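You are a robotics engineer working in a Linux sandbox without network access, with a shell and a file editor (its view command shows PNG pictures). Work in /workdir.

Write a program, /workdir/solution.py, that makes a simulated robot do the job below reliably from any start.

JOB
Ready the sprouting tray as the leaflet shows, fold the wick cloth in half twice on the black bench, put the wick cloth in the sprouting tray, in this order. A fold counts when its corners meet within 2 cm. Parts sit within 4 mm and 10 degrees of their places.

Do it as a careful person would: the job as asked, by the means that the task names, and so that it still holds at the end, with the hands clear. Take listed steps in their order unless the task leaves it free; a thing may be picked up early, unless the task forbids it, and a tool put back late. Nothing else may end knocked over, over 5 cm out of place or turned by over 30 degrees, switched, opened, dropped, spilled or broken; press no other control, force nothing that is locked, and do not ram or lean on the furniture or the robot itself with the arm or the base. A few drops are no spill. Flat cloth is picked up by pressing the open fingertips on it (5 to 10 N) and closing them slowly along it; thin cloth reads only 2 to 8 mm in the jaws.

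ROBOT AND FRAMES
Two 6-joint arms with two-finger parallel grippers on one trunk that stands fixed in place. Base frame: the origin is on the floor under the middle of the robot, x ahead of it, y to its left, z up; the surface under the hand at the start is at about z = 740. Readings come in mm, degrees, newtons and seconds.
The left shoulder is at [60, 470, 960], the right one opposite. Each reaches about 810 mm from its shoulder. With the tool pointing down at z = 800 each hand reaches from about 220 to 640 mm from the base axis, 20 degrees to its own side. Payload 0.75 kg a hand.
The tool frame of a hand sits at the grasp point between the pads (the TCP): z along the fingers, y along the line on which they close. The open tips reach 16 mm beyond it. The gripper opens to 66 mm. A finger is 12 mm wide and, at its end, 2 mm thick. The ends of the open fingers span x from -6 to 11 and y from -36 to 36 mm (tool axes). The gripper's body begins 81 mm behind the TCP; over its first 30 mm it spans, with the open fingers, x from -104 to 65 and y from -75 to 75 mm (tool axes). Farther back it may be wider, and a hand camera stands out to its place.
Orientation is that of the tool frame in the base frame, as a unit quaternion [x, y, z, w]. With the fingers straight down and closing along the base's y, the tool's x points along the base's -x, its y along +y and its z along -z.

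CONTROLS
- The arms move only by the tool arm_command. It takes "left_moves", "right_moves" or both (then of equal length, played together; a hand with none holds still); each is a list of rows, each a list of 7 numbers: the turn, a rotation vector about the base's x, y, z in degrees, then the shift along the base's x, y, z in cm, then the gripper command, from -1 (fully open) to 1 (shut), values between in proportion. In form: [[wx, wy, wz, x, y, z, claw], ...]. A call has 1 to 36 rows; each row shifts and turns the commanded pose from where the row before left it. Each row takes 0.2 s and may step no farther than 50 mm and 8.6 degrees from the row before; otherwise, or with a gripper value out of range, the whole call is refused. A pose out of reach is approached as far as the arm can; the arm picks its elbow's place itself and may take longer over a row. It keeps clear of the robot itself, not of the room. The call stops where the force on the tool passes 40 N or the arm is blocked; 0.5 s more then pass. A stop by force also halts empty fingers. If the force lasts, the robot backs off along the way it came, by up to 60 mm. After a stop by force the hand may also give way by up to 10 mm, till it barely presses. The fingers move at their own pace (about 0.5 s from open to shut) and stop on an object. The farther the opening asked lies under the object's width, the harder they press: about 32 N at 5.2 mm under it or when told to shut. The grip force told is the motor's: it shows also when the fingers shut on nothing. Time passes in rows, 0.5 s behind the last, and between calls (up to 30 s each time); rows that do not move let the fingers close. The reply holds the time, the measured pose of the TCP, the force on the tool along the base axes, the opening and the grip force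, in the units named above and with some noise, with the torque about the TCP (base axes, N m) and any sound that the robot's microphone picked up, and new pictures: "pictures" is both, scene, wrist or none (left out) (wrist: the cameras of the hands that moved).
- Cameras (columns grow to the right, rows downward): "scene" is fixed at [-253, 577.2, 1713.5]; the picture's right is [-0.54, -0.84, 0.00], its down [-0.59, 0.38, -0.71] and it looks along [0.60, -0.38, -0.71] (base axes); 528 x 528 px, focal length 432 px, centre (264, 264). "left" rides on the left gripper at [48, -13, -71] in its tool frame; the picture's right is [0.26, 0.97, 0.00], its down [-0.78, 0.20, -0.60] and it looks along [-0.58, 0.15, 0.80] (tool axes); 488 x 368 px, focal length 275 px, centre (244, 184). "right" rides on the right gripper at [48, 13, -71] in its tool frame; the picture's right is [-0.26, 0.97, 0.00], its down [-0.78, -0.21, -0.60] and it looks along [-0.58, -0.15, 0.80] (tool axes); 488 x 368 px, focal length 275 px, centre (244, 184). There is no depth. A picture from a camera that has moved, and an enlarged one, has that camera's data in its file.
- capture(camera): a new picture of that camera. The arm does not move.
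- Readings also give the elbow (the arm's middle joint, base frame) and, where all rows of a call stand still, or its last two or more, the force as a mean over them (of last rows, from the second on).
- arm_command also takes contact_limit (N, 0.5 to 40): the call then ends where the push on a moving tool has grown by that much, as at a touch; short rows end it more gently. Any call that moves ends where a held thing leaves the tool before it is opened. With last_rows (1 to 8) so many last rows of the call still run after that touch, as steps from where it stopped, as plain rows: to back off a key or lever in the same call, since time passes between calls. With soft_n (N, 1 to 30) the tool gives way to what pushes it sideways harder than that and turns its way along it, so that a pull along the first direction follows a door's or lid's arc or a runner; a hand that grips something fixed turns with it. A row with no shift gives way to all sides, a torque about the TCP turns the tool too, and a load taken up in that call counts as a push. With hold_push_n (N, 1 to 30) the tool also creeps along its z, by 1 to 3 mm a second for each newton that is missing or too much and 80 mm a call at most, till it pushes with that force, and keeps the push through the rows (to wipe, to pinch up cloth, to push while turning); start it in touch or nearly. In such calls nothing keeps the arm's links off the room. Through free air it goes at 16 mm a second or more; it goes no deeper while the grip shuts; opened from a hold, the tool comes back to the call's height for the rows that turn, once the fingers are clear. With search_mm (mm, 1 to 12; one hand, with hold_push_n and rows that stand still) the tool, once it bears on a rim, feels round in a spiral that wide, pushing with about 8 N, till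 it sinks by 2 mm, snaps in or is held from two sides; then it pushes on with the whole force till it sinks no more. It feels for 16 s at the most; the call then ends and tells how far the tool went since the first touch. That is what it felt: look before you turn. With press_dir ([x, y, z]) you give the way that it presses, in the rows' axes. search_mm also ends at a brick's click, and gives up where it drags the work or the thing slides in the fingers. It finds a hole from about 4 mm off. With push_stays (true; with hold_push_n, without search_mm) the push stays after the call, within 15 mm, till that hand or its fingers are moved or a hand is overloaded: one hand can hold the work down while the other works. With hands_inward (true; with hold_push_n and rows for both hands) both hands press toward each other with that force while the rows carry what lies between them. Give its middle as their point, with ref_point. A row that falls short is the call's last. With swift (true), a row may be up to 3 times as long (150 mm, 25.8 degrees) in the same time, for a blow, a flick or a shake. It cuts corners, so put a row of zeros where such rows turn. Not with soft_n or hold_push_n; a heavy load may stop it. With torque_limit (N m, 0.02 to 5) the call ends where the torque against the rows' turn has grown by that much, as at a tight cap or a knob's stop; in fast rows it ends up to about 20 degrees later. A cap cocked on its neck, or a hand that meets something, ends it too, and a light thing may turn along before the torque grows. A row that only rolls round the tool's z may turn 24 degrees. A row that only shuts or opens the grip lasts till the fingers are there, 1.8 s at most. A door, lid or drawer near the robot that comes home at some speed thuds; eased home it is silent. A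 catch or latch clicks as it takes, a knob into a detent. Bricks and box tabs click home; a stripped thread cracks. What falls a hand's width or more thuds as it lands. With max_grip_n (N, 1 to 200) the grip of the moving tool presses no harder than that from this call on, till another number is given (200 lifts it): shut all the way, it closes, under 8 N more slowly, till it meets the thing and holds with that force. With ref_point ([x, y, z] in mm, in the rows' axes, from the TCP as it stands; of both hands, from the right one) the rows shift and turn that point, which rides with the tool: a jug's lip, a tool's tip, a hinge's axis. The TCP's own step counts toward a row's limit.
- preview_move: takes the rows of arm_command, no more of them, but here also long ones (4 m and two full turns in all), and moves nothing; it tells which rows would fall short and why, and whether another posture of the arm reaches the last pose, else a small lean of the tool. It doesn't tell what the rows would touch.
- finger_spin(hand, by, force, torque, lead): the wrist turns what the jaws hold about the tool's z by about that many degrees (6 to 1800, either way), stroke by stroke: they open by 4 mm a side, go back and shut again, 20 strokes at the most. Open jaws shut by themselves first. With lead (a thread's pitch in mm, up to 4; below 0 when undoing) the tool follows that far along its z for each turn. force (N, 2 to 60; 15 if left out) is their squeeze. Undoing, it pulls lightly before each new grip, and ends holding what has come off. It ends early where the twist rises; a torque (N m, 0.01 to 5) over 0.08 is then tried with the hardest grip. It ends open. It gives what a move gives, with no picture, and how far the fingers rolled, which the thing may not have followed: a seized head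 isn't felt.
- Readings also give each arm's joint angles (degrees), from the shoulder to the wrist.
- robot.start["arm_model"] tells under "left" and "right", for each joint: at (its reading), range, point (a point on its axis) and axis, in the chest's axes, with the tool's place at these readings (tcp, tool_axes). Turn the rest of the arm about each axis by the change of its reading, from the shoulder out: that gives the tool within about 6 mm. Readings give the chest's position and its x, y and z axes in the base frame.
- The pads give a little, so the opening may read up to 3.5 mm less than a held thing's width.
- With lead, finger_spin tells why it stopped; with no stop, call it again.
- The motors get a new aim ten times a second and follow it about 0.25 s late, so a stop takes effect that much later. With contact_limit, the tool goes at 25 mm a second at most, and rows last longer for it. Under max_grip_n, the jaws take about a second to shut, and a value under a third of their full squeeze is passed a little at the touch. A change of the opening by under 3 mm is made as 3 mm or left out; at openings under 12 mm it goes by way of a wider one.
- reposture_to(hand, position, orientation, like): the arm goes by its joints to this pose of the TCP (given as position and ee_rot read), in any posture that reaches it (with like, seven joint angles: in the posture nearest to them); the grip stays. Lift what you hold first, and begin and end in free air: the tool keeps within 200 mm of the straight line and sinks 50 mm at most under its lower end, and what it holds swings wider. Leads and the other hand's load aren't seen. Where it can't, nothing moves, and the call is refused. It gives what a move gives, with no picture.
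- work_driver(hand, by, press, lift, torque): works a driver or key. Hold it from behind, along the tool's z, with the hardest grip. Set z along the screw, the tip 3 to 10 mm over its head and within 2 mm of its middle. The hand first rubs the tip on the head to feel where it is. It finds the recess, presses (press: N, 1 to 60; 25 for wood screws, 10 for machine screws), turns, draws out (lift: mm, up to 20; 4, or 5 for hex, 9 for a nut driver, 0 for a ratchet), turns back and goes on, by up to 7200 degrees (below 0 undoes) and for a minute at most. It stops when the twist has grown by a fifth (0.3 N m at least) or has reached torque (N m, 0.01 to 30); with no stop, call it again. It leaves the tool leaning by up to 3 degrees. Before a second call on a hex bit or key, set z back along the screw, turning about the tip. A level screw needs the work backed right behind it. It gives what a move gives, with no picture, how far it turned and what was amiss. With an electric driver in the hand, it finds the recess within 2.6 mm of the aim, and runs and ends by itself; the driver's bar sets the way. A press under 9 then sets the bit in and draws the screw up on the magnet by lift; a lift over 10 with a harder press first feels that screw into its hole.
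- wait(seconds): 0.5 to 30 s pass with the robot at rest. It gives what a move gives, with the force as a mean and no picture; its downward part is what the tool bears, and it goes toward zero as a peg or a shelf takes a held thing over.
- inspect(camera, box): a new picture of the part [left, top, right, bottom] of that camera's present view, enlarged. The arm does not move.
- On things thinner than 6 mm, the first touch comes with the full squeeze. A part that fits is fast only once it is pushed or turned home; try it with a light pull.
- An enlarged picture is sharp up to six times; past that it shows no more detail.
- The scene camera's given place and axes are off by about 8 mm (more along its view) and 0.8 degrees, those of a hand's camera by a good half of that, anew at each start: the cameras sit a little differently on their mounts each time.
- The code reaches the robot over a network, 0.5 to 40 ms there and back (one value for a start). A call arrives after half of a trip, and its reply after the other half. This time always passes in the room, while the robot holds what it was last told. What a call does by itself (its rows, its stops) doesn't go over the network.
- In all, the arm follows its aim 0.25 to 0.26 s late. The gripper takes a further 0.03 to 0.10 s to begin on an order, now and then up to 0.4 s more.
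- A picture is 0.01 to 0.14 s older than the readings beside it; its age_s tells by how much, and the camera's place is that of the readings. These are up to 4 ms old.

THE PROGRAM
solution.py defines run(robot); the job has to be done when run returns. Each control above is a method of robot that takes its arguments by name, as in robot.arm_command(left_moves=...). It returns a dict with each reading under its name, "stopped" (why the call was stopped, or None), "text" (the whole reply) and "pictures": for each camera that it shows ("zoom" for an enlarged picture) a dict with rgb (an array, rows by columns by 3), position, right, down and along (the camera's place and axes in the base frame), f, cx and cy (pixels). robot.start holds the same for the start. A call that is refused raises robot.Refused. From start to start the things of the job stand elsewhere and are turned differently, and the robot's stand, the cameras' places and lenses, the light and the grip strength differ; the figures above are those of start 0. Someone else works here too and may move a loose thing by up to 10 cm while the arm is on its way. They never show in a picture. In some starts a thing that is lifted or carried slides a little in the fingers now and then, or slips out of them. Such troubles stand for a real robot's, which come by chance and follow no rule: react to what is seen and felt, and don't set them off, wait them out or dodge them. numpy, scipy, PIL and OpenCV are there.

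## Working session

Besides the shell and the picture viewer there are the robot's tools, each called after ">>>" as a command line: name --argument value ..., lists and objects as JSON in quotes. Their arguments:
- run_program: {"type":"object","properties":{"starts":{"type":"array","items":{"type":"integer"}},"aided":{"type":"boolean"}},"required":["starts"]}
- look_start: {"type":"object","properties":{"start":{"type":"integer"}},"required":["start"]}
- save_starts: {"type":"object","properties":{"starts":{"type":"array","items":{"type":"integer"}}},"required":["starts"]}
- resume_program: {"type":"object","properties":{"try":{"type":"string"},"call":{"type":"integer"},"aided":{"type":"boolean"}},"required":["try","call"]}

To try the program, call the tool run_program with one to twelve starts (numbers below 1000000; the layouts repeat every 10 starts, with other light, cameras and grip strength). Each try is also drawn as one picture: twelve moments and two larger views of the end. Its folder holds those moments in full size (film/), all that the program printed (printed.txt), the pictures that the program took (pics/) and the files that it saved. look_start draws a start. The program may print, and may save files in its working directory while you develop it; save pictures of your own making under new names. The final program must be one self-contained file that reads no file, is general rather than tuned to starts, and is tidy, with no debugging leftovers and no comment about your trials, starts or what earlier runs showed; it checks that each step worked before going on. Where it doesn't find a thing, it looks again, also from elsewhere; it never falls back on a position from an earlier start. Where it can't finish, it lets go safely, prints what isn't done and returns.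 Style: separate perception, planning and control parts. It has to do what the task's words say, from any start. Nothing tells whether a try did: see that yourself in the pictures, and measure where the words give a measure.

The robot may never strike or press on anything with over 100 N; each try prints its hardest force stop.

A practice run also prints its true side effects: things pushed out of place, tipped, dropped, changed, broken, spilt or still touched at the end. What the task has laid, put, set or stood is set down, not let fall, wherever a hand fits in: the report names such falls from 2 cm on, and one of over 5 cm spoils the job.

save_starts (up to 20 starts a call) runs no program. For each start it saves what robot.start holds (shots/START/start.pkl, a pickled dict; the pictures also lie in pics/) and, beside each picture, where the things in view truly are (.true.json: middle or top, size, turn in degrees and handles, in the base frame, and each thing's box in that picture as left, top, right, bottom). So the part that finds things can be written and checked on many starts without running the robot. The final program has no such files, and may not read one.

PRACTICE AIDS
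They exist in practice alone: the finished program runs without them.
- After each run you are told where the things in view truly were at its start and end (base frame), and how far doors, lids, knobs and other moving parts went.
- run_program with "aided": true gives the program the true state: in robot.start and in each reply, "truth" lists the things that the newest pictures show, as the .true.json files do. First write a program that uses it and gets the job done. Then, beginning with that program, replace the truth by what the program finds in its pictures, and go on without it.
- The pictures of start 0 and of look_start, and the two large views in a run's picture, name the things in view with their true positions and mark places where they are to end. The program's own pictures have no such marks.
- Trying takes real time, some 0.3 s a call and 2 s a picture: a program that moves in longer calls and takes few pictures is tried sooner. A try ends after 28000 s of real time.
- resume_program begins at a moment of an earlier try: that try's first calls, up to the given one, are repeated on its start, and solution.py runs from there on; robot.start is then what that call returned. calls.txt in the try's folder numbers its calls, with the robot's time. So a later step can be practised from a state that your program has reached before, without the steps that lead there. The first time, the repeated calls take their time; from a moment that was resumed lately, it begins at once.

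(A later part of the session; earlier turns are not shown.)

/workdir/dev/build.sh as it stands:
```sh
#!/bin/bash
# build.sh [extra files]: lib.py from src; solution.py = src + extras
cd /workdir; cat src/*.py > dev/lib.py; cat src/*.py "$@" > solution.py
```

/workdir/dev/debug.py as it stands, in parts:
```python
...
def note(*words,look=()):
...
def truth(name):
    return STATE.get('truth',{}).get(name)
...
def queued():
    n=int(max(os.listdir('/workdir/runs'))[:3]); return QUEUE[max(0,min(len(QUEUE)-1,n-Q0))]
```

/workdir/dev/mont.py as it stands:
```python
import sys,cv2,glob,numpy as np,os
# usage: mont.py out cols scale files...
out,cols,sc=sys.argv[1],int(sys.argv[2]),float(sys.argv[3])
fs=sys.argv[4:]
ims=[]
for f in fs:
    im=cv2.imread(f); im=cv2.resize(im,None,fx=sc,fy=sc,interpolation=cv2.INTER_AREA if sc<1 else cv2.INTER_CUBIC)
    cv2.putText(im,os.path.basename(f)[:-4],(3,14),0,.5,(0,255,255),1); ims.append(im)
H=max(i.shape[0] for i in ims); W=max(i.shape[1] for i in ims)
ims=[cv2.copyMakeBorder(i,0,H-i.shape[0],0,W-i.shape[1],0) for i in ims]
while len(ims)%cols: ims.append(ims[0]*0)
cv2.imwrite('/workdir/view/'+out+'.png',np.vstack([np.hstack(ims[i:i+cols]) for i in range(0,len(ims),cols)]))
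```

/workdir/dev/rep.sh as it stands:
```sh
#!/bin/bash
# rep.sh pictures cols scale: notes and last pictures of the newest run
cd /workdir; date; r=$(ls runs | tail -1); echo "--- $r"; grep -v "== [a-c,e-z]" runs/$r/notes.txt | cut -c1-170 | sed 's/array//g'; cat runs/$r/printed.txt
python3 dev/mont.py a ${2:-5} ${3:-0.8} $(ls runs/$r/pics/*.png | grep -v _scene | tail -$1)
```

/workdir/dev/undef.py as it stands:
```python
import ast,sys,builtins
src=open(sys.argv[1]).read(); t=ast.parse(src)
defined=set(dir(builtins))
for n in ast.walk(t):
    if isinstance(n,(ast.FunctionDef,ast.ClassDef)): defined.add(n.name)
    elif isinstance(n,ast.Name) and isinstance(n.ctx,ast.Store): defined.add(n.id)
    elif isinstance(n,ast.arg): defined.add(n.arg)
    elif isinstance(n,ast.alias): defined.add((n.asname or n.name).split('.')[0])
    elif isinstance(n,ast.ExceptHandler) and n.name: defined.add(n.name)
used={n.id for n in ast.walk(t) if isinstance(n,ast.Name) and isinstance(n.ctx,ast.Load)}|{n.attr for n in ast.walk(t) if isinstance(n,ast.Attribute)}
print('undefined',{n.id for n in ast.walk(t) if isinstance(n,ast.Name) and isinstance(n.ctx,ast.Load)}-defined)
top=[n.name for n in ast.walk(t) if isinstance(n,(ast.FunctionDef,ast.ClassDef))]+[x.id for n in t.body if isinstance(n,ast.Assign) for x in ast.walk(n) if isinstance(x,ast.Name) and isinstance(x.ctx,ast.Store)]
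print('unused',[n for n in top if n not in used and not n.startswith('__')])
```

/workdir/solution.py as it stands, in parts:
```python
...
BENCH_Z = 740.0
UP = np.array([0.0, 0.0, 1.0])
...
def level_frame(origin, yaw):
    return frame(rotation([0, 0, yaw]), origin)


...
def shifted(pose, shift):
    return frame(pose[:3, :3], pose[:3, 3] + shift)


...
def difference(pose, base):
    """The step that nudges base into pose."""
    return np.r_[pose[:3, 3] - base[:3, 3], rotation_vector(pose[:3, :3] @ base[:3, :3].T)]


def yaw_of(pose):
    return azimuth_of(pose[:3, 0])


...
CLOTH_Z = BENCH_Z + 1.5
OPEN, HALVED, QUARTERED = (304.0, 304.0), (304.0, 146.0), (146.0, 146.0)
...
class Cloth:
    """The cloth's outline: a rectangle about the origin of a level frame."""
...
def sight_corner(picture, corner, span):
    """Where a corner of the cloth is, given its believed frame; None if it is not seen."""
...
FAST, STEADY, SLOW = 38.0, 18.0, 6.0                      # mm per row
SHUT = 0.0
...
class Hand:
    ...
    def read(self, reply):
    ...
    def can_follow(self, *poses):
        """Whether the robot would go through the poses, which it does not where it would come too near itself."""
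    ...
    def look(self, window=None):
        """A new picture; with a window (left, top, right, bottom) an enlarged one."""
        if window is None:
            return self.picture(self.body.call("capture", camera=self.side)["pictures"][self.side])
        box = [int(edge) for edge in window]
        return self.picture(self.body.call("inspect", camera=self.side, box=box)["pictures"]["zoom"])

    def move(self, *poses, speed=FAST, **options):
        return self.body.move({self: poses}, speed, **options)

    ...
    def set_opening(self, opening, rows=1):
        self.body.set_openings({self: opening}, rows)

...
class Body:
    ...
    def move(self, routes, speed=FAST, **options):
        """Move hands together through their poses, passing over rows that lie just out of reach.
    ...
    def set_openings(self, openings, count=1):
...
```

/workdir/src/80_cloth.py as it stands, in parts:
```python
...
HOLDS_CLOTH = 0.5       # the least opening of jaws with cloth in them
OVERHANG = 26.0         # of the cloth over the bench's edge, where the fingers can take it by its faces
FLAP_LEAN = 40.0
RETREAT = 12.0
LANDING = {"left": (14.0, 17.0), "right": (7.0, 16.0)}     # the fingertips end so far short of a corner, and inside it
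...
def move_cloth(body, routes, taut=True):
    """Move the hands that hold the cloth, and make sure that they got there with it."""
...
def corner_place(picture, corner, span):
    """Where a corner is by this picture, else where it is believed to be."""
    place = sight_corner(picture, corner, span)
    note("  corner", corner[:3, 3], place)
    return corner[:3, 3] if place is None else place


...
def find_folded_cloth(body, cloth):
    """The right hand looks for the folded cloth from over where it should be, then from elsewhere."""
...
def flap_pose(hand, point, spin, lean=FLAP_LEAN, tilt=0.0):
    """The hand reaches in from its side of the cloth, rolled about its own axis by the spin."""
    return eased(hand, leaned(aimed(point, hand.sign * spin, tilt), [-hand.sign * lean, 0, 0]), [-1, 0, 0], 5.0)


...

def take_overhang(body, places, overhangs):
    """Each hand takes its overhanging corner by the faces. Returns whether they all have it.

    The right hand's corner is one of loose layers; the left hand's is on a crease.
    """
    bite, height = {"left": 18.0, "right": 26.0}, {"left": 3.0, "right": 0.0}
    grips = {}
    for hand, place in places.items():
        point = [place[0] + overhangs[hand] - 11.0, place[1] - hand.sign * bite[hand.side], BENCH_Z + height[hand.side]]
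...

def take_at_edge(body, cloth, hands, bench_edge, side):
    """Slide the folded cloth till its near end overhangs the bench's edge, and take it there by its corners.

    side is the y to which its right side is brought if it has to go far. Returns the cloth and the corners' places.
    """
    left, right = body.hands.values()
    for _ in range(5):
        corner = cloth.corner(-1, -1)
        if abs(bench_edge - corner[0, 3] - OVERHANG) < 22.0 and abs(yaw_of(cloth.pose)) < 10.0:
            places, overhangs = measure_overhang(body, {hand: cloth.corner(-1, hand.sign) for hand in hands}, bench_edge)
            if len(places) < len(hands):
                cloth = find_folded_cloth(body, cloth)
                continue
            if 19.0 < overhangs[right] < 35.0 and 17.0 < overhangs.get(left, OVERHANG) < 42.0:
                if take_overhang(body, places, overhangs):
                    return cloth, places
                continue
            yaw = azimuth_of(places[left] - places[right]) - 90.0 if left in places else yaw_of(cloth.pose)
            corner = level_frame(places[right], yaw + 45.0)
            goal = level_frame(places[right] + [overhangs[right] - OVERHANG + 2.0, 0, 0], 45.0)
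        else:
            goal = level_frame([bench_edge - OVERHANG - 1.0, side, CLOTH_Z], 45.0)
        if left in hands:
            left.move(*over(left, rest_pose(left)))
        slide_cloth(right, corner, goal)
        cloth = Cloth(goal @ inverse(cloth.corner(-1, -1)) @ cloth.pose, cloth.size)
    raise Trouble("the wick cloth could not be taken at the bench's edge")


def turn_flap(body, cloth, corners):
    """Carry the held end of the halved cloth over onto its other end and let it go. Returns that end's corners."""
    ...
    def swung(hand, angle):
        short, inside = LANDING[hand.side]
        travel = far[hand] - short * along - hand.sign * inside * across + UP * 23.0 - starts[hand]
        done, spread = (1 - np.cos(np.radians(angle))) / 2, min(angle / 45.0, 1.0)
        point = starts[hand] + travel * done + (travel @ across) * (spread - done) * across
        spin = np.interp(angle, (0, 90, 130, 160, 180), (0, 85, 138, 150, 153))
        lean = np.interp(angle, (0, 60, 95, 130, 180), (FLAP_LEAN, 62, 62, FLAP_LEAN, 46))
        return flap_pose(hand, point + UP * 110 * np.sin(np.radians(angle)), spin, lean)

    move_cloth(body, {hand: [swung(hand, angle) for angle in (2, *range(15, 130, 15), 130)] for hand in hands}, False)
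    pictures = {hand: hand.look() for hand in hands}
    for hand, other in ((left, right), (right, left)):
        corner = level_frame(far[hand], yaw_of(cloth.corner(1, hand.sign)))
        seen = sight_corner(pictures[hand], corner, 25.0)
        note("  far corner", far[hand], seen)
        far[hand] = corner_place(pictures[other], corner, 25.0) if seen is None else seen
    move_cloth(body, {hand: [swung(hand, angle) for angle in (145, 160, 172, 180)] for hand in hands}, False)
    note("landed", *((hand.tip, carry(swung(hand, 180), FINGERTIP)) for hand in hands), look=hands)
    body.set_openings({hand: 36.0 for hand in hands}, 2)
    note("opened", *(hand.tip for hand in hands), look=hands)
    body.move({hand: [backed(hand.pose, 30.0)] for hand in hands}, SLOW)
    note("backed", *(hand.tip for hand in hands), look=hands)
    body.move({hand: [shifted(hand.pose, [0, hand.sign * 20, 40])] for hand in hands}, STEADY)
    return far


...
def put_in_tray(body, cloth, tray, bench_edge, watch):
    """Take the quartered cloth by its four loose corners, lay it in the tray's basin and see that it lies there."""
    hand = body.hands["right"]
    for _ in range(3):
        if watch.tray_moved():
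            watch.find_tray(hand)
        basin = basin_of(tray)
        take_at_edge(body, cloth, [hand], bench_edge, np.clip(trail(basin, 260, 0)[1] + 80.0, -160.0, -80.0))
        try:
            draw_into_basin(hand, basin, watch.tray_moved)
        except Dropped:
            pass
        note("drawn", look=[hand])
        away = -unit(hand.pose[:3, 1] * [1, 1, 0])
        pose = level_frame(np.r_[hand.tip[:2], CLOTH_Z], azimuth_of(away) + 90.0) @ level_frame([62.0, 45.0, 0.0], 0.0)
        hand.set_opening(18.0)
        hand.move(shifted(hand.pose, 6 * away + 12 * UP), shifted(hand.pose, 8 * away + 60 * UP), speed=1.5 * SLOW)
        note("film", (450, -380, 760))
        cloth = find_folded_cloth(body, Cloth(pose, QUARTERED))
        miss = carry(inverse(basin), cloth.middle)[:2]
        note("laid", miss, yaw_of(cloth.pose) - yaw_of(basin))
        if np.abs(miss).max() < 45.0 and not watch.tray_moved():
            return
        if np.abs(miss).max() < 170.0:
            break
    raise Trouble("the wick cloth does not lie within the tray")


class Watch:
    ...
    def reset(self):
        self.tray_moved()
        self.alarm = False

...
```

View /workdir/view/a.png

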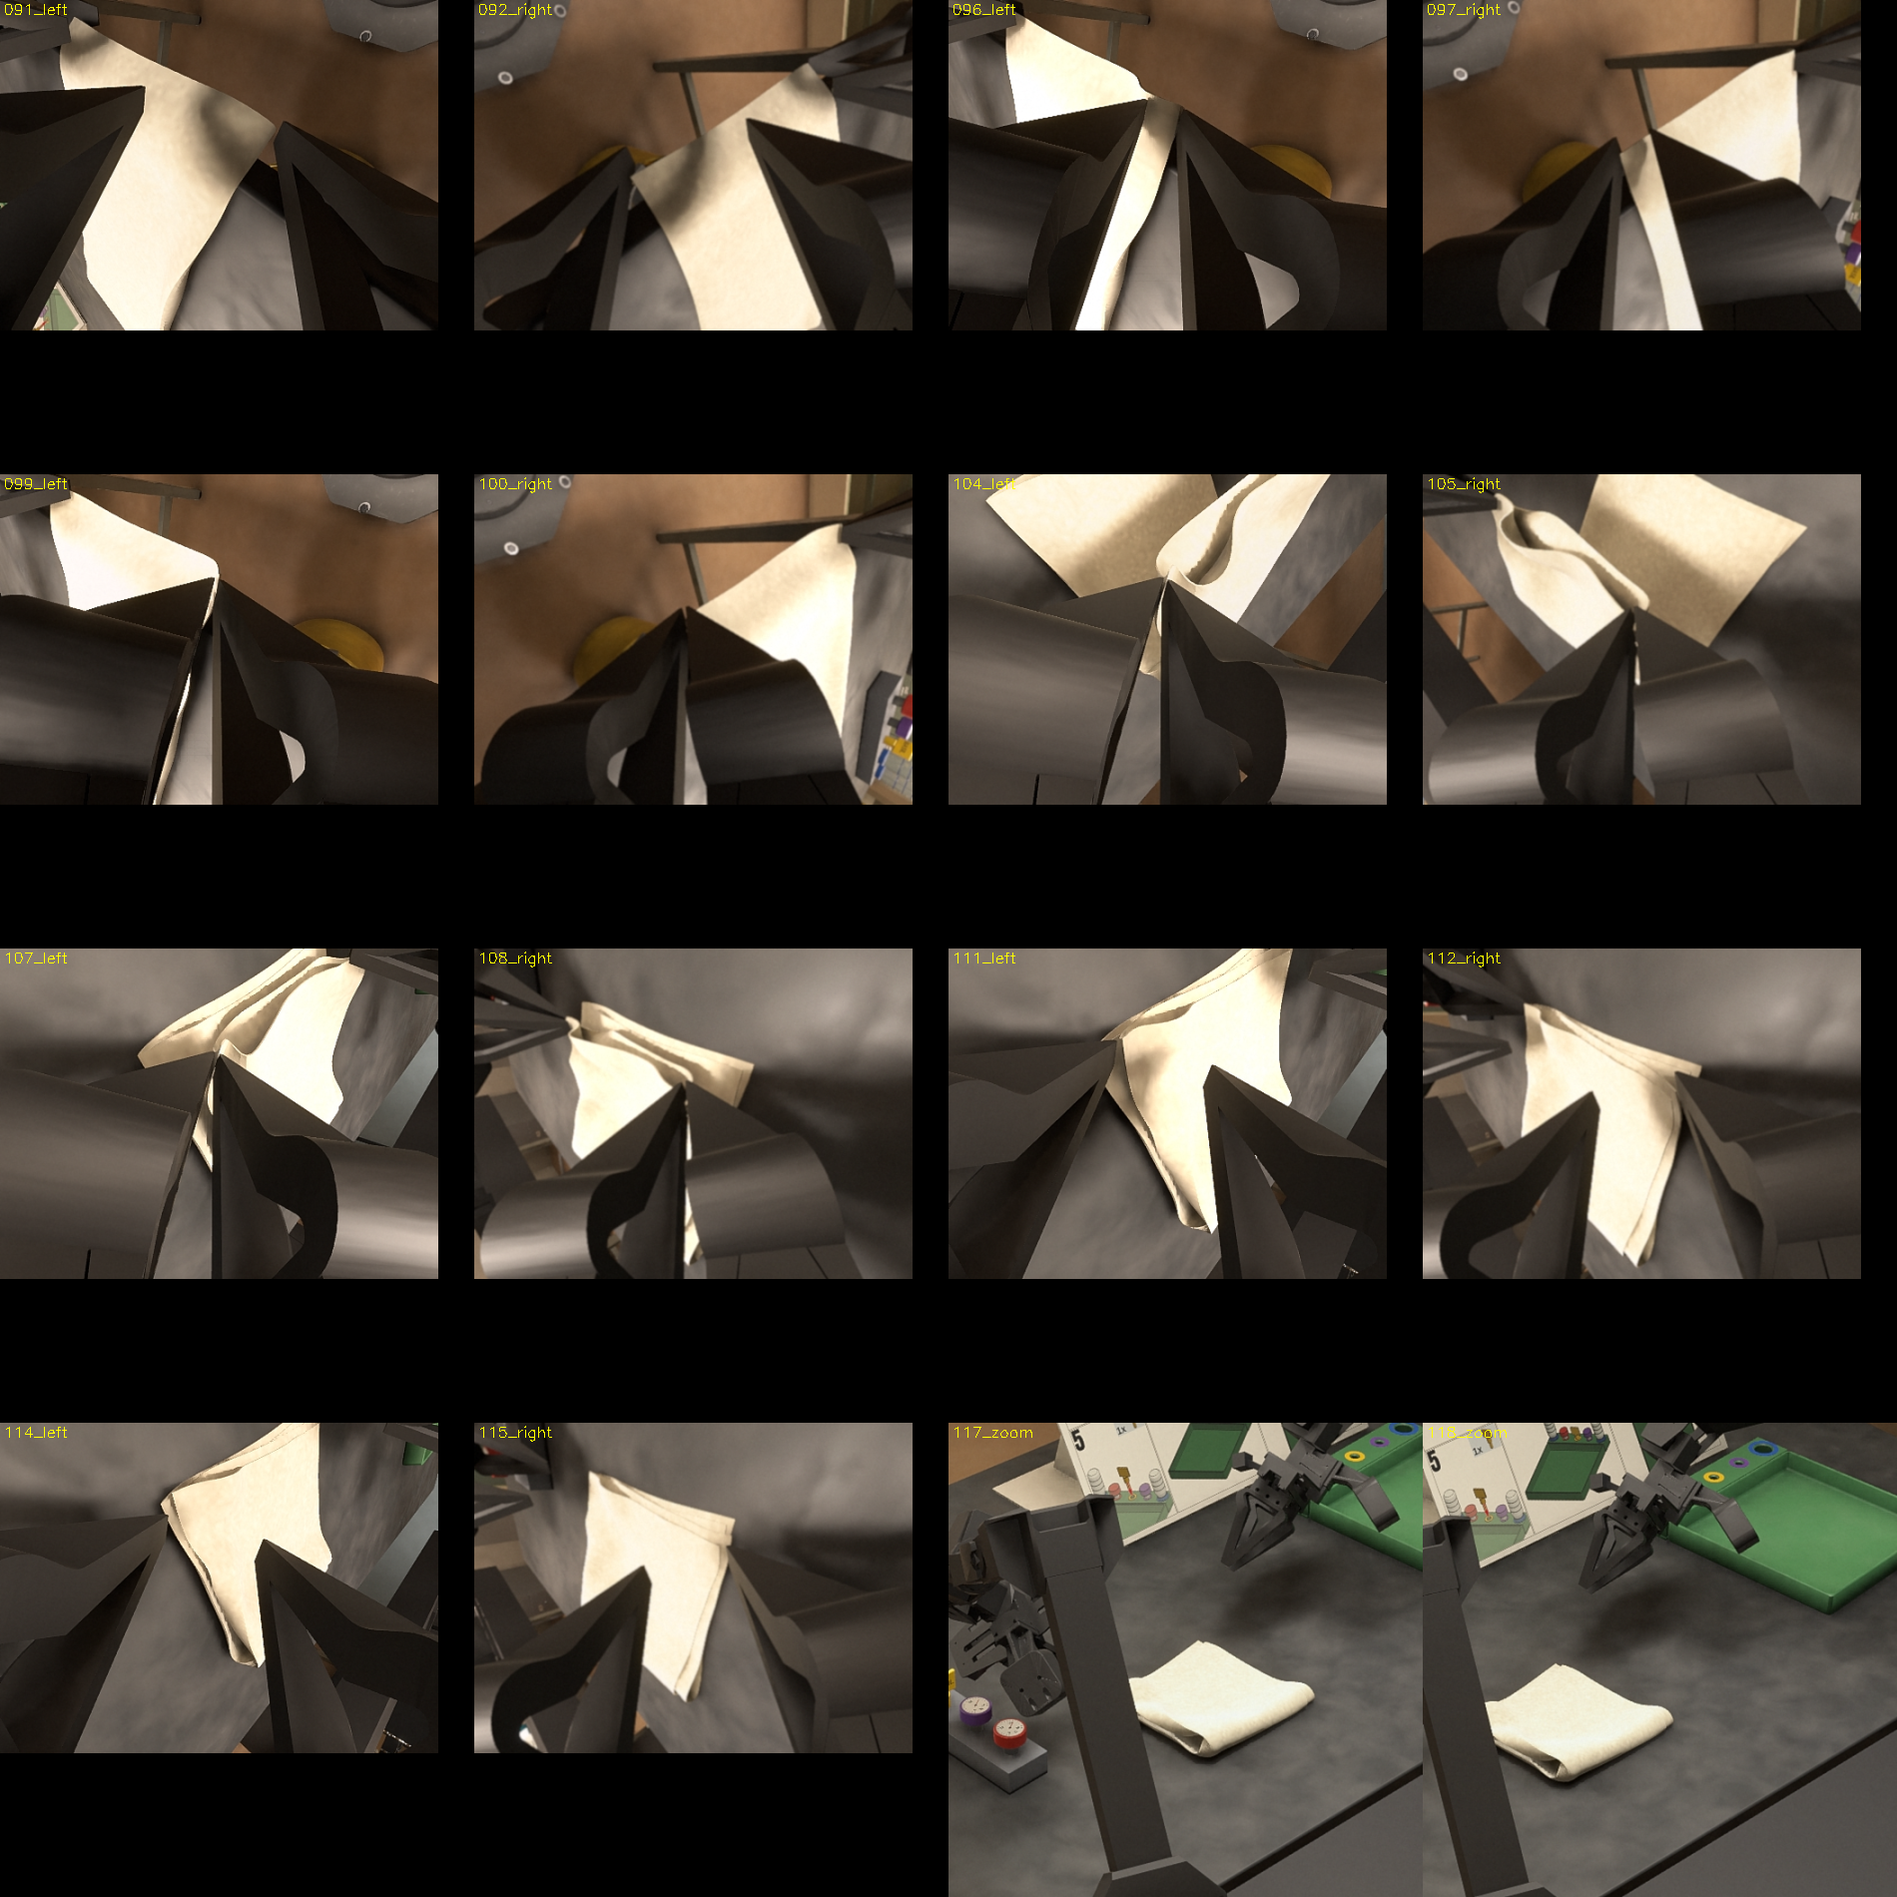

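```bash
cd /workdir && python3 - <<'E'
p='src/80_cloth.py'; s=open(p).read()
a=s.index('def take_overhang('); b=s.index('def take_at_edge(')
new='''def edge_grip(hand, place, overhang):
    """The pose from which a hand closes on an overhanging corner.

    The lower finger goes as deep as the corner droops, and as near to the bench's edge as its taper lets it.
    The right hand's corner is one of loose layers; the left hand's is on a crease.
    """
    bite, depth = (18.0, 16.0) if hand.sign > 0 else (26.0, 17.0)
    depth += 0.8 * np.clip(overhang - OVERHANG, -6.0, 6.0)
    point = [place[0] + overhang - 1.17 * depth + 6.0, place[1] - hand.sign * bite, BENCH_Z + 19.0 - depth]
    for lean, tilt in ((42.0, 3.0), (42.0, 0.0), (42.0, -3.0), (42.0, -6.0), (36.0, -8.0)):
        pose = flap_pose(hand, point, 0.0, lean, tilt)
        if hand.can_follow(shifted(pose, [-11.0, hand.sign * 30.0, -3.0])):
            break
    note("  lean", lean, tilt)
    return pose


def take_overhang(body, places, overhangs):
    """Each hand takes its overhanging corner by the faces. Returns whether they all have it."""
    grips = {hand: edge_grip(hand, place, overhangs[hand]) for hand, place in places.items()}

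    def go(speed, *offsets, **options):
        body.move({hand: [shifted(pose, [-back, hand.sign * out, up]) for back, out, up in offsets]
                   for hand, pose in grips.items()}, speed, **options)

    go(1.5 * SLOW, (9, 30, 32), (9, 30, 2))
    go(SLOW, (7, 2, 0), (0, 0, 0), pressing=True)
    note("at", *(difference(hand.pose, pose)[:3] for hand, pose in grips.items()), look=grips)
    body.move({hand: [shifted(hand.pose, [0, hand.sign * RETREAT, 0])] for hand in grips}, SLOW / 2, opening=14.0)
    note("half", *(difference(hand.pose, pose)[:3] for hand, pose in grips.items()), look=grips)
    body.set_openings({hand: SHUT for hand in grips})
    note("closed", *((difference(hand.pose, pose)[:3], hand.opening) for hand, pose in grips.items()), look=grips)
    if all(hand.opening > 2 * HOLDS_CLOTH for hand in grips):
        return True
    body.set_openings({hand: 40.0 for hand in grips})
    go(1.5 * SLOW, (9, 34, 2), (9, 34, 60))
    return False


'''
s=s[:a]+new+s[b:]
a=s.index('    move_cloth(body, {hand: [swung(hand, angle) for angle in (2,'); b=s.index('    note("landed"')
s=s[:a]+'''    for angles in ((2, *range(15, 130, 15), 130), (145, 162)):
        move_cloth(body, {hand: [swung(hand, angle) for angle in angles] for hand in hands}, taut=False)
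        pictures = {hand: hand.look() for hand in hands}
        for hand, other in ((left, right), (right, left)):
            corner = level_frame(far[hand], yaw_of(cloth.corner(1, hand.sign)))
            span = 25.0 if angles[-1] == 130 else 12.0
            seen = sight_corner(pictures[hand], corner, span)
            note("  far corner", far[hand], seen)
            far[hand] = corner_place(pictures[other], corner, span) if seen is None else seen
    move_cloth(body, {hand: [swung(hand, 171), swung(hand, 180)] for hand in hands}, taut=False)
'''+s[b:]
s=s.replace('''        hand.set_opening(18.0)
        hand.move(shifted(hand.pose, 6 * away + 12 * UP), shifted(hand.pose, 8 * away + 60 * UP), speed=1.5 * SLOW)
''','''        hand.set_opening(18.0)
        note("opened", hand.tip, look=[hand])
        hand.move(shifted(hand.pose, 6 * away + 12 * UP), speed=1.5 * SLOW)
        note("risen", hand.tip, look=[hand])
        hand.move(shifted(hand.pose, 2 * away + 48 * UP), speed=1.5 * SLOW)
''').replace('note("drawn", look=[hand])','note("drawn", hand.tip, look=[hand])')
open(p,'w').write(s)
E
cat > dev/cfg.py <<'E'
RESUME=('071_start17','first'); PLAN=['flap','put']; FILM=True; ADHOC=True
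def flap(job):
    cloth=Cloth(level_frame([393,57,CLOTH_Z],0.0),HALVED)
    places={job.left:np.array([243.7,129,CLOTH_Z]),job.right:np.array([238.3,-13.6,CLOTH_Z])}
    assert take_overhang(job.body,places,{job.left:26.3,job.right:26.7})
    middle = np.mean(list(turn_flap(job.body, cloth, places).values()), 0) - cloth.pose[:3, 0] * QUARTERED[0] / 2
    job.cloth=find_folded_cloth(job.body, Cloth(level_frame(middle, yaw_of(cloth.pose) + 90.0), QUARTERED))
    job.watch.reset()
    c=np.array(truth('wick cloth')['own_corners']); assert np.linalg.norm(c[:,None,:2]-c[:,:2],axis=-1).max()<17
E
dev/build.sh dev/debug.py dev/cfg.py; python3 dev/undef.py solution.py
```

```text
undefined {'Q0', 'QUEUE'}
unused ['run', 'run', 'queued', 'flap', 'ADHOC']
```

>>> resume_program --try "071_start17" --call 64 --aided true

```text
start 17: the program ran to its end; ended at 121 s after 17 calls; force stops 0; side effects: none; picture: runs/074_start17/film.png
truly, at the start (base frame, mm): sprouting tray middle [566.0, -389.0, 753.0], turned -85.0 degrees; drip feeder middle [697.0, 267.0, 789.0], turned -87.0 degrees; dial thermometer middle [506.0, 256.0, 769.0], turned -87.0 degrees; name stake middle [602.0, 262.0, 774.0], turned -87.0 degrees; moisture meter middle [554.0, 259.0, 769.0], turned -87.0 degrees; drip feeder middle [650.0, 264.0, 789.0], turned -87.0 degrees; wick cloth middle [486.0, -56.0, 740.0], its own corners [[325.0, 97.0, 741.0], [333.0, -206.0, 741.0], [637.0, -203.0, 741.0], [629.0, 99.0, 741.0]], 100% lying open; black bench top [615.0, -95.0, 740.0], turned -90.0 degrees; sprouting tray top [544.0, -391.0, 744.0], turned -85.0 degrees
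truly, at the end (base frame, mm): sprouting tray middle [566.0, -389.0, 753.0], turned -85.0 degrees; drip feeder middle [697.0, 267.0, 789.0], turned -87.0 degrees; dial thermometer middle [506.0, 256.0, 769.0], turned -87.0 degrees; name stake middle [602.0, 262.0, 774.0], turned -87.0 degrees; moisture meter middle [554.0, 259.0, 769.0], turned -87.0 degrees; drip feeder middle [650.0, 264.0, 789.0], turned -87.0 degrees; wick cloth middle [382.0, 61.0, 740.0], its own corners [[534.0, -18.0, 741.0], [247.0, -4.0, 715.0], [245.0, -5.0, 713.0], [530.0, -14.0, 742.0]], 50% lying open; sprouting tray top [544.0, -391.0, 744.0], turned -85.0 degrees; socket block middle [602.0, 262.0, 753.0], turned -87.0 degrees
Traceback (most recent call last):
  File "solution.py", line 2110, in run
    steps[name]() if name in steps else globals()[name](job)
                                        ~~~~~~~~~~~~~~~^^^^^
  File "solution.py", line 2124, in flap
    assert take_overhang(job.body,places,{job.left:26.3,job.right:26.7})
           ~~~~~~~~~~~~~^^^^^^^^^^^^^^^^^^^^^^^^^^^^^^^^^^^^^^^^^^^^^^^^
AssertionError
```

```bash
cd /workdir && dev/rep.sh 12 4 0.9 | grep -v "would fall"
```

```text
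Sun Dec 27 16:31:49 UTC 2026
--- 074_start17
[50 0s]    TRUE [[546,-20,741],[245,-18,732],[242,-18,731],[541,-16,742]] top 756 open 0.52 spread 304
[50 0s] new green 55952.00
[51 0s]   lean 42.00 3.00
[54 0s]   lean 42.00 -3.00
[57 109s]    TRUE [[546,-20,741],[245,-18,732],[242,-18,732],[541,-16,742]] top 756 open 0.52 spread 304
[58 109s] at [-4.3  0.4 -1.3] [-11.5  -1.1  -2.2]
[60 111s]    TRUE [[544,-21,741],[242,-12,737],[237,-12,738],[539,-17,742]] top 756 open 0.52 spread 307
[61 111s] half [-5.2 11.4 -0.4] [-11.9 -14.5  -2.1]
[63 117s]    TRUE [[534,-18,741],[243,-2,717],[241,-2,716],[530,-14,742]] top 759 open 0.50 spread 293
[64 117s] closed (([-5. , 11.7,  0.7]), 4.4) (([-11.7, -14.9,  -1.3]), 0.0)
Traceback (most recent call last):
  File "solution.py", line 2110, in run
    steps[name]() if name in steps else globals()[name](job)
                                        ~~~~~~~~~~~~~~~^^^^^
  File "solution.py", line 2124, in flap
    assert take_overhang(job.body,places,{job.left:26.3,job.right:26.7})
           ~~~~~~~~~~~~~^^^^^^^^^^^^^^^^^^^^^^^^^^^^^^^^^^^^^^^^^^^^^^^^
AssertionError
```

View /workdir/view/a.png

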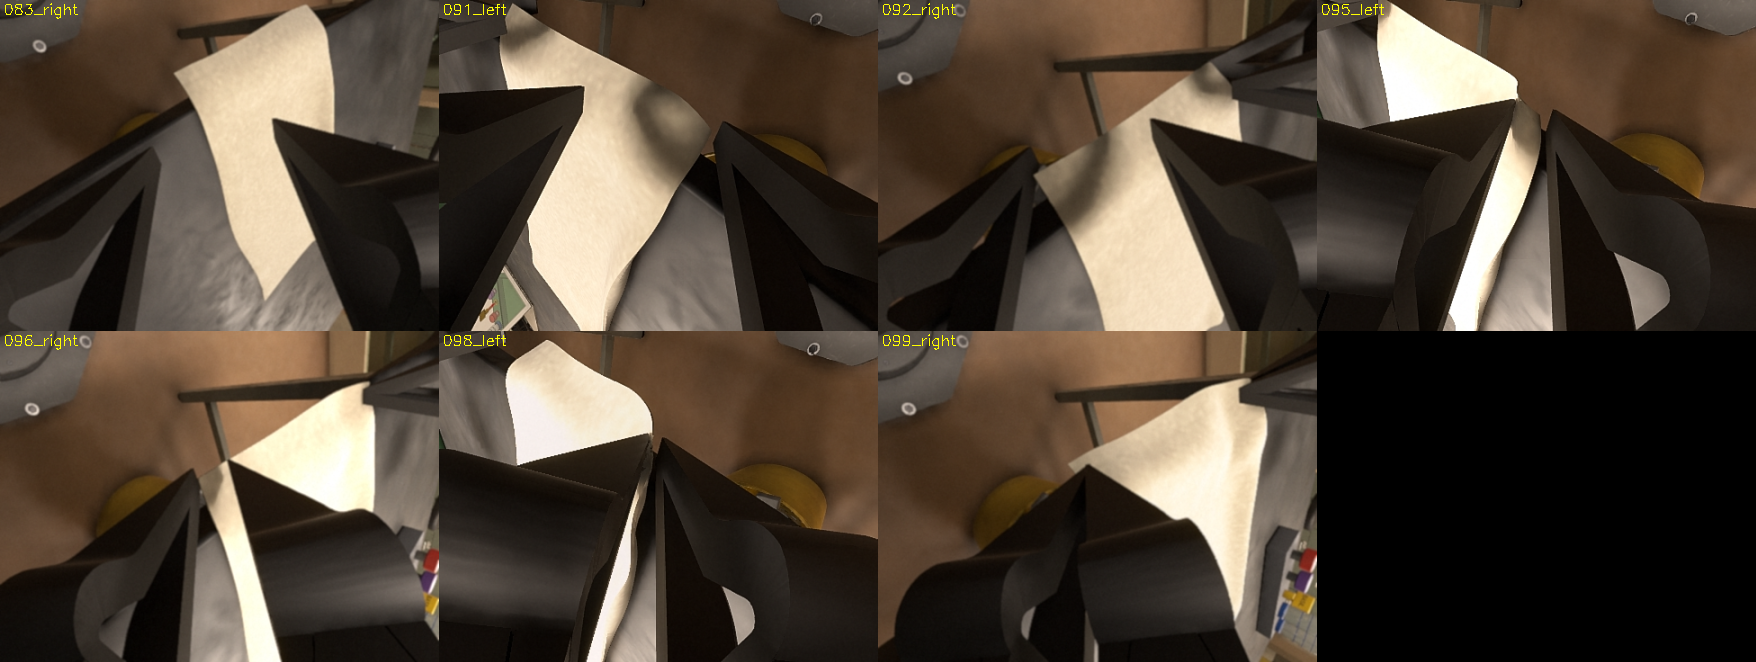

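```bash
cd /workdir && python3 - <<'E'
p='src/80_cloth.py'; s=open(p).read()
s=s.replace('''    body.move({hand: [shifted(hand.pose, [0, hand.sign * RETREAT, 0])] for hand in grips}, SLOW / 2, opening=14.0)
    note("half", *(difference(hand.pose, pose)[:3] for hand, pose in grips.items()), look=grips)
''','''    touching = {hand: hand.pose for hand in grips}
    body.move({hand: [shifted(pose, [0, hand.sign * RETREAT, 0])] for hand, pose in touching.items()}, 4.0, opening=16.0)
    note("half", *(difference(hand.pose, pose)[:3] for hand, pose in grips.items()), look=grips)
    body.move({hand: [shifted(pose, [5, 0, 1])] for hand, pose in touching.items()}, 4.0)
    note("in", *(difference(hand.pose, pose)[:3] for hand, pose in grips.items()), look=grips)
''')
s=s.replace("(18.0, 16.0) if hand.sign > 0 else (26.0, 17.0)","(23.0, 16.0) if hand.sign > 0 else (27.0, 17.0)")
s=s.replace("RETREAT = 12.0","RETREAT = 10.0")
s=s.replace('''note("closed", *((difference(hand.pose, pose)[:3], hand.opening) for hand, pose in grips.items()), look=grips)''','''note("closed", *((hand.tip, hand.opening) for hand, pose in grips.items()), look=grips)''')
open(p,'w').write(s)
E
cat > dev/cfg.py <<'E'
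RESUME=('071_start17','first'); PLAN=['grip']; FILM=False; ADHOC=True
Q0=75; QUEUE=[(0,0),(4,3),(-4,-3)]
def grip(job):
    dy,dz=queued(); note('variant',dy,dz)
    global edge_grip
    plain=edge_grip
    edge_grip=lambda hand,place,overhang: shifted(plain(hand,place,overhang),[0,hand.sign*dy,dz])
    places={job.left:np.array([243.7,129,CLOTH_Z]),job.right:np.array([238.3,-13.6,CLOTH_Z])}
    assert take_overhang(job.body,places,{job.left:26.3,job.right:26.7})
E
dev/build.sh dev/debug.py dev/cfg.py; python3 dev/undef.py solution.py
```

```text
undefined set()
unused ['run', 'truth', 'run', 'ADHOC']
```

>>> resume_program --try "071_start17" --call 64 --aided true

```text
start 17: the program ran to its end; ended at 113 s after 18 calls; force stops 0; side effects: wick cloth is still touched; picture: runs/075_start17/film.png
truly, at the start (base frame, mm): sprouting tray middle [566.0, -389.0, 753.0], turned -85.0 degrees; drip feeder middle [697.0, 267.0, 789.0], turned -87.0 degrees; dial thermometer middle [506.0, 256.0, 769.0], turned -87.0 degrees; name stake middle [602.0, 262.0, 774.0], turned -87.0 degrees; moisture meter middle [554.0, 259.0, 769.0], turned -87.0 degrees; drip feeder middle [650.0, 264.0, 789.0], turned -87.0 degrees; wick cloth middle [486.0, -56.0, 740.0], its own corners [[325.0, 97.0, 741.0], [333.0, -206.0, 741.0], [637.0, -203.0, 741.0], [629.0, 99.0, 741.0]], 100% lying open; black bench top [615.0, -95.0, 740.0], turned -90.0 degrees; sprouting tray top [544.0, -391.0, 744.0], turned -85.0 degrees
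truly, at the end (base frame, mm): sprouting tray middle [566.0, -389.0, 753.0], turned -85.0 degrees; drip feeder middle [697.0, 267.0, 789.0], turned -87.0 degrees; dial thermometer middle [506.0, 256.0, 769.0], turned -87.0 degrees; name stake middle [602.0, 262.0, 774.0], turned -87.0 degrees; moisture meter middle [554.0, 259.0, 769.0], turned -87.0 degrees; drip feeder middle [650.0, 264.0, 789.0], turned -87.0 degrees; wick cloth middle [385.0, 52.0, 742.0], its own corners [[540.0, -21.0, 741.0], [243.0, -6.0, 756.0], [238.0, -4.0, 755.0], [533.0, -19.0, 742.0]], 50% lying open; sprouting tray top [544.0, -391.0, 744.0], turned -85.0 degrees; socket block middle [602.0, 262.0, 753.0], turned -87.0 degrees
```

>>> resume_program --try "071_start17" --call 64 --aided true

```text
start 17: the program ran to its end; ended at 114 s after 18 calls; force stops 0; side effects: wick cloth is still touched; picture: runs/076_start17/film.png
truly, at the start (base frame, mm): sprouting tray middle [566.0, -389.0, 753.0], turned -85.0 degrees; drip feeder middle [697.0, 267.0, 789.0], turned -87.0 degrees; dial thermometer middle [506.0, 256.0, 769.0], turned -87.0 degrees; name stake middle [602.0, 262.0, 774.0], turned -87.0 degrees; moisture meter middle [554.0, 259.0, 769.0], turned -87.0 degrees; drip feeder middle [650.0, 264.0, 789.0], turned -87.0 degrees; wick cloth middle [486.0, -56.0, 740.0], its own corners [[325.0, 97.0, 741.0], [333.0, -206.0, 741.0], [637.0, -203.0, 741.0], [629.0, 99.0, 741.0]], 100% lying open; black bench top [615.0, -95.0, 740.0], turned -90.0 degrees; sprouting tray top [544.0, -391.0, 744.0], turned -85.0 degrees
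truly, at the end (base frame, mm): sprouting tray middle [566.0, -389.0, 753.0], turned -85.0 degrees; drip feeder middle [697.0, 267.0, 789.0], turned -87.0 degrees; dial thermometer middle [506.0, 256.0, 769.0], turned -87.0 degrees; name stake middle [602.0, 262.0, 774.0], turned -87.0 degrees; moisture meter middle [554.0, 259.0, 769.0], turned -87.0 degrees; drip feeder middle [650.0, 264.0, 789.0], turned -87.0 degrees; wick cloth middle [385.0, 51.0, 742.0], its own corners [[536.0, -24.0, 741.0], [245.0, -7.0, 754.0], [240.0, -7.0, 755.0], [533.0, -21.0, 742.0]], 50% lying open; sprouting tray top [544.0, -391.0, 744.0], turned -85.0 degrees; socket block middle [602.0, 262.0, 753.0], turned -87.0 degrees
```

>>> resume_program --try "071_start17" --call 64 --aided true

```text
start 17: the program ran to its end; ended at 114 s after 18 calls; force stops 0; side effects: wick cloth is still touched; picture: runs/077_start17/film.png
truly, at the start (base frame, mm): sprouting tray middle [566.0, -389.0, 753.0], turned -85.0 degrees; drip feeder middle [697.0, 267.0, 789.0], turned -87.0 degrees; dial thermometer middle [506.0, 256.0, 769.0], turned -87.0 degrees; name stake middle [602.0, 262.0, 774.0], turned -87.0 degrees; moisture meter middle [554.0, 259.0, 769.0], turned -87.0 degrees; drip feeder middle [650.0, 264.0, 789.0], turned -87.0 degrees; wick cloth middle [486.0, -56.0, 740.0], its own corners [[325.0, 97.0, 741.0], [333.0, -206.0, 741.0], [637.0, -203.0, 741.0], [629.0, 99.0, 741.0]], 100% lying open; black bench top [615.0, -95.0, 740.0], turned -90.0 degrees; sprouting tray top [544.0, -391.0, 744.0], turned -85.0 degrees
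truly, at the end (base frame, mm): sprouting tray middle [566.0, -389.0, 753.0], turned -85.0 degrees; drip feeder middle [697.0, 267.0, 789.0], turned -87.0 degrees; dial thermometer middle [506.0, 256.0, 769.0], turned -87.0 degrees; name stake middle [602.0, 262.0, 774.0], turned -87.0 degrees; moisture meter middle [554.0, 259.0, 769.0], turned -87.0 degrees; drip feeder middle [650.0, 264.0, 789.0], turned -87.0 degrees; wick cloth middle [384.0, 53.0, 742.0], its own corners [[538.0, -21.0, 741.0], [250.0, 3.0, 745.0], [243.0, 0.0, 749.0], [532.0, -18.0, 742.0]], 48% lying open; sprouting tray top [544.0, -391.0, 744.0], turned -85.0 degrees; socket block middle [602.0, 262.0, 753.0], turned -87.0 degrees
```

```bash
cd /workdir; for r in 075 076 077; do grep -v "would fall\|==\|green" runs/${r}_*/notes.txt | cut -c1-150 | sed 's/array//g'; done; python3 dev/mont.py a 6 0.66 $(for r in 075 076 077; do ls runs/${r}_*/pics/*.png | tail -6; done)
```

```text
[50 0s]    TRUE [[546,-20,741],[245,-18,732],[242,-18,731],[541,-16,742]] top 756 open 0.52 spread 304
[50 0s] variant 0 0
[51 0s]   lean 42.00 3.00
[54 0s]   lean 42.00 -3.00
[57 109s]    TRUE [[546,-20,741],[244,-17,733],[242,-17,733],[541,-16,742]] top 756 open 0.52 spread 304
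[58 109s] at [-4.8  0.9 -1.8] [-10.8   0.2  -1.1]
[60 110s]    TRUE [[546,-20,741],[243,-14,745],[237,-11,744],[539,-17,742]] top 757 open 0.52 spread 309
[61 110s]    TRUE [[546,-20,741],[243,-13,744],[237,-11,744],[539,-17,742]] top 757 open 0.52 spread 309
[61 110s] half [-5.4 10.3 -0.8] [-11.2 -10.   -1.5]
[63 112s]    TRUE [[546,-20,741],[245,-11,752],[238,-9,751],[540,-17,742]] top 758 open 0.52 spread 308
[64 112s] in [ 0.4  3.7 -3. ] [-5.6 -1.4 -1.7]
[66 113s]    TRUE [[540,-21,741],[243,-6,756],[238,-4,755],[533,-19,742]] top 762 open 0.50 spread 302
[67 113s] closed (([256.2, 108. , 739.5]), 2.0) (([244.4,  12.3, 740. ]), 2.0)
[50 0s]    TRUE [[546,-20,741],[245,-18,732],[242,-18,731],[541,-16,742]] top 756 open 0.52 spread 304
[50 0s] variant 4 3
[51 0s]   lean 42.00 3.00
[54 0s]   lean 42.00 -3.00
[57 109s]    TRUE [[546,-20,741],[245,-18,732],[242,-18,732],[541,-16,742]] top 756 open 0.52 spread 304
[58 109s] at [-1.5  1.  -0.3] [-7.8 -1.6 -1.9]
[60 111s]    TRUE [[546,-20,741],[243,-16,741],[240,-17,743],[541,-16,742]] top 756 open 0.52 spread 306
[61 111s] half [-2.4 10.6  1.3] [ -8.9 -13.   -2.8]
[63 112s]    TRUE [[546,-20,741],[244,-13,749],[241,-13,751],[541,-16,742]] top 757 open 0.51 spread 305
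[64 112s] in [ 3.1  3.8 -2.2] [-1.6 -2.8 -2.1]
[66 114s]    TRUE [[536,-24,741],[245,-7,754],[240,-7,755],[533,-21,742]] top 758 open 0.50 spread 296
[67 114s] closed (([260.3, 113.1, 743.7]), 2.0) (([248.7,   7.4, 742.7]), 1.8)
[50 0s]    TRUE [[546,-20,741],[245,-18,732],[242,-18,731],[541,-16,742]] top 756 open 0.52 spread 304
[50 0s] variant -4 -3
[51 0s]   lean 42.00 3.00
[54 0s]   lean 42.00 -3.00
[58 109s] at [-6.3  2.4 -2.1] [-13.7  -2.1  -2.8]
[60 111s]    TRUE [[546,-20,741],[243,-13,740],[239,-13,741],[541,-16,742]] top 756 open 0.52 spread 307
[61 111s] half [-6.8 11.2 -1.7] [-12.1 -13.6  -3.2]
[63 113s]    TRUE [[546,-20,741],[250,1,742],[242,-2,747],[541,-16,742]] top 756 open 0.50 spread 305
[64 113s] in [-1.3  5.6 -3.8] [-9.8 -3.4 -2.8]
[66 114s]    TRUE [[538,-21,741],[250,3,745],[243,0,749],[532,-18,742]] top 761 open 0.48 spread 296
[67 114s] closed (([254.1, 106.5, 735.4]), 1.8) (([240.3,  14.8, 736.4]), 1.3)
```

View /workdir/view/a.png

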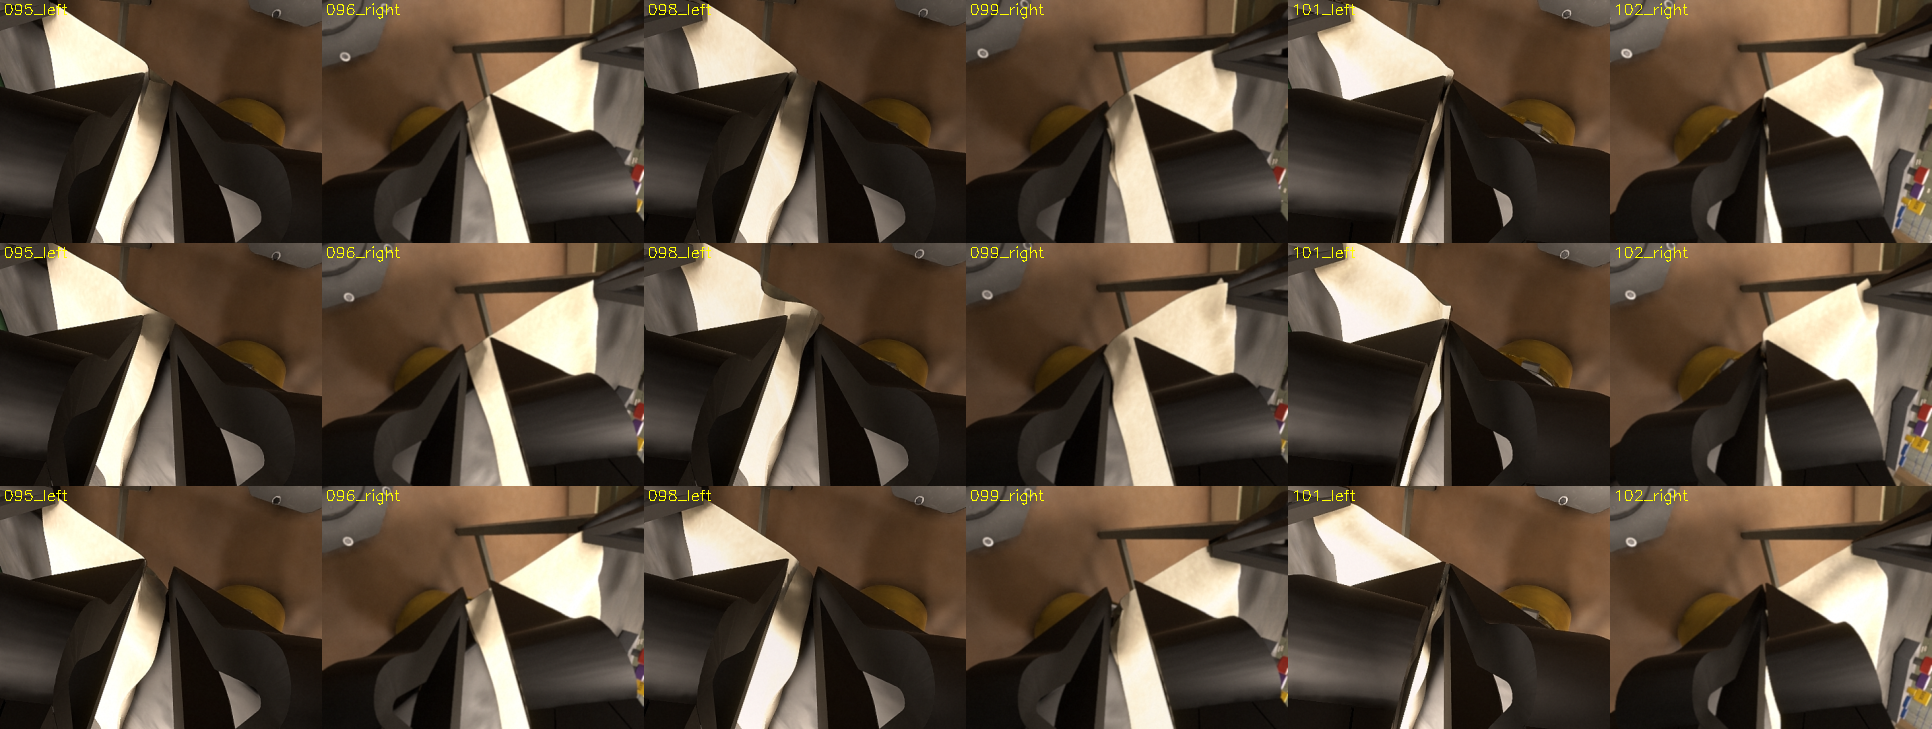

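```bash
cd /workdir && python3 - <<'E'
p='src/80_cloth.py'; s=open(p).read()
s=s.replace("(23.0, 16.0) if hand.sign > 0 else (27.0, 17.0)","(22.0, 15.0) if hand.sign > 0 else (26.0, 15.5)")
s=s.replace("shifted(pose, [5, 0, 1])","shifted(pose, [6, 0, 3])")
s=s.replace('''        short, inside = LANDING[hand.side]
        travel = far[hand] - short * along - hand.sign * inside * across + UP * 23.0 - starts[hand]
''','''        short = (starts[hand] - corners[hand]) @ along + SPRING
        travel = far[hand] - short * along - hand.sign * FLAP_BITE * across + UP * 23.0 - starts[hand]
''')
import re
s=re.sub(r'LANDING = .*\n','FLAP_BITE = 20.0        # how much of the cloth\'s side lies in the jaws\nSPRING = 2.0            # how far the turned half creeps on when it is let go\n',s)
open(p,'w').write(s)
E
cat > dev/cfg.py <<'E'
RESUME=('071_start17','first'); PLAN=['flap','put']; FILM=True; ADHOC=True
def flap(job):
    cloth=Cloth(level_frame([393,57,CLOTH_Z],0.0),HALVED)
    places={job.left:np.array([243.7,129,CLOTH_Z]),job.right:np.array([238.3,-13.6,CLOTH_Z])}
    assert take_overhang(job.body,places,{job.left:26.3,job.right:26.7})
    middle = np.mean(list(turn_flap(job.body, cloth, places).values()), 0) - cloth.pose[:3, 0] * QUARTERED[0] / 2
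    job.cloth=find_folded_cloth(job.body, Cloth(level_frame(middle, yaw_of(cloth.pose) + 90.0), QUARTERED))
    job.watch.reset()
    c=np.array(truth('wick cloth')['own_corners']); assert np.linalg.norm(c[:,None,:2]-c[:,:2],axis=-1).max()<17
E
dev/build.sh dev/debug.py dev/cfg.py; python3 dev/undef.py solution.py
```

```text
undefined {'Q0', 'QUEUE'}
unused ['run', 'run', 'queued', 'flap', 'ADHOC']
```

>>> resume_program --try "071_start17" --call 64 --aided true

```text
start 17: the program ran to its end; ended at 192 s after 66 calls; force stops 1, the hardest at 54 N; side effects: wick tray is still touched; wick cloth is still touched; picture: runs/078_start17/film.png
truly, at the start (base frame, mm): sprouting tray middle [566.0, -389.0, 753.0], turned -85.0 degrees; drip feeder middle [697.0, 267.0, 789.0], turned -87.0 degrees; dial thermometer middle [506.0, 256.0, 769.0], turned -87.0 degrees; name stake middle [602.0, 262.0, 774.0], turned -87.0 degrees; moisture meter middle [554.0, 259.0, 769.0], turned -87.0 degrees; drip feeder middle [650.0, 264.0, 789.0], turned -87.0 degrees; wick cloth middle [486.0, -56.0, 740.0], its own corners [[325.0, 97.0, 741.0], [333.0, -206.0, 741.0], [637.0, -203.0, 741.0], [629.0, 99.0, 741.0]], 100% lying open; black bench top [615.0, -95.0, 740.0], turned -90.0 degrees; sprouting tray top [544.0, -391.0, 744.0], turned -85.0 degrees
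truly, at the end (base frame, mm): sprouting tray middle [688.0, -428.0, 753.0], turned -79.0 degrees; drip feeder middle [698.0, 268.0, 789.0], turned -87.0 degrees; dial thermometer middle [506.0, 257.0, 769.0], turned -86.0 degrees; name stake middle [602.0, 262.0, 774.0], turned -86.0 degrees; moisture meter middle [554.0, 259.0, 769.0], turned -77.0 degrees; drip feeder middle [650.0, 266.0, 789.0], turned -87.0 degrees; wick cloth middle [496.0, -380.0, 749.0], its own corners [[553.0, -420.0, 778.0], [557.0, -433.0, 788.0], [551.0, -412.0, 782.0], [552.0, -421.0, 774.0]], 24% lying open; sprouting tray top [667.0, -432.0, 744.0], turned -79.0 degrees; socket block middle [602.0, 262.0, 753.0], turned -87.0 degrees; leaflet middle [886.0, -249.0, 873.0], turned -79.0 degrees
03, in put_in_tray
    draw_into_basin(hand, basin, watch.tray_moved)
    ~~~~~~~~~~~~~~~^^^^^^^^^^^^^^^^^^^^^^^^^^^^^^^
  File "solution.py", line 1890, in draw_into_basin
    move_cloth(hand.body, {hand: [drawing(trail(basin, 170, 48), turn, 25), drawing(trail(basin, 70, 36), turn, 15),
    ~~~~~~~~~~^^^^^^^^^^^^^^^^^^^^^^^^^^^^^^^^^^^^^^^^^^^^^^^^^^^^^^^^^^^^^^^^^^^^^^^^^^^^^^^^^^^^^^^^^^^^^^^^^^^^^^
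                                  drawing(trail(basin, 0, 11), turn, 0)]})
                                  ^^^^^^^^^^^^^^^^^^^^^^^^^^^^^^^^^^^^^^^^
  File "solution.py", line 1550, in move_cloth
    raise Trouble(f"a hand with the wick cloth was stopped ({stopped})")
<run_path>.Trouble: a hand with the wick cloth was stopped (stopped in row 20 (right hand): the force on the tool passed its limit at 54 N (the readings are from after the stop); the commanded pose is now the measured one)
```

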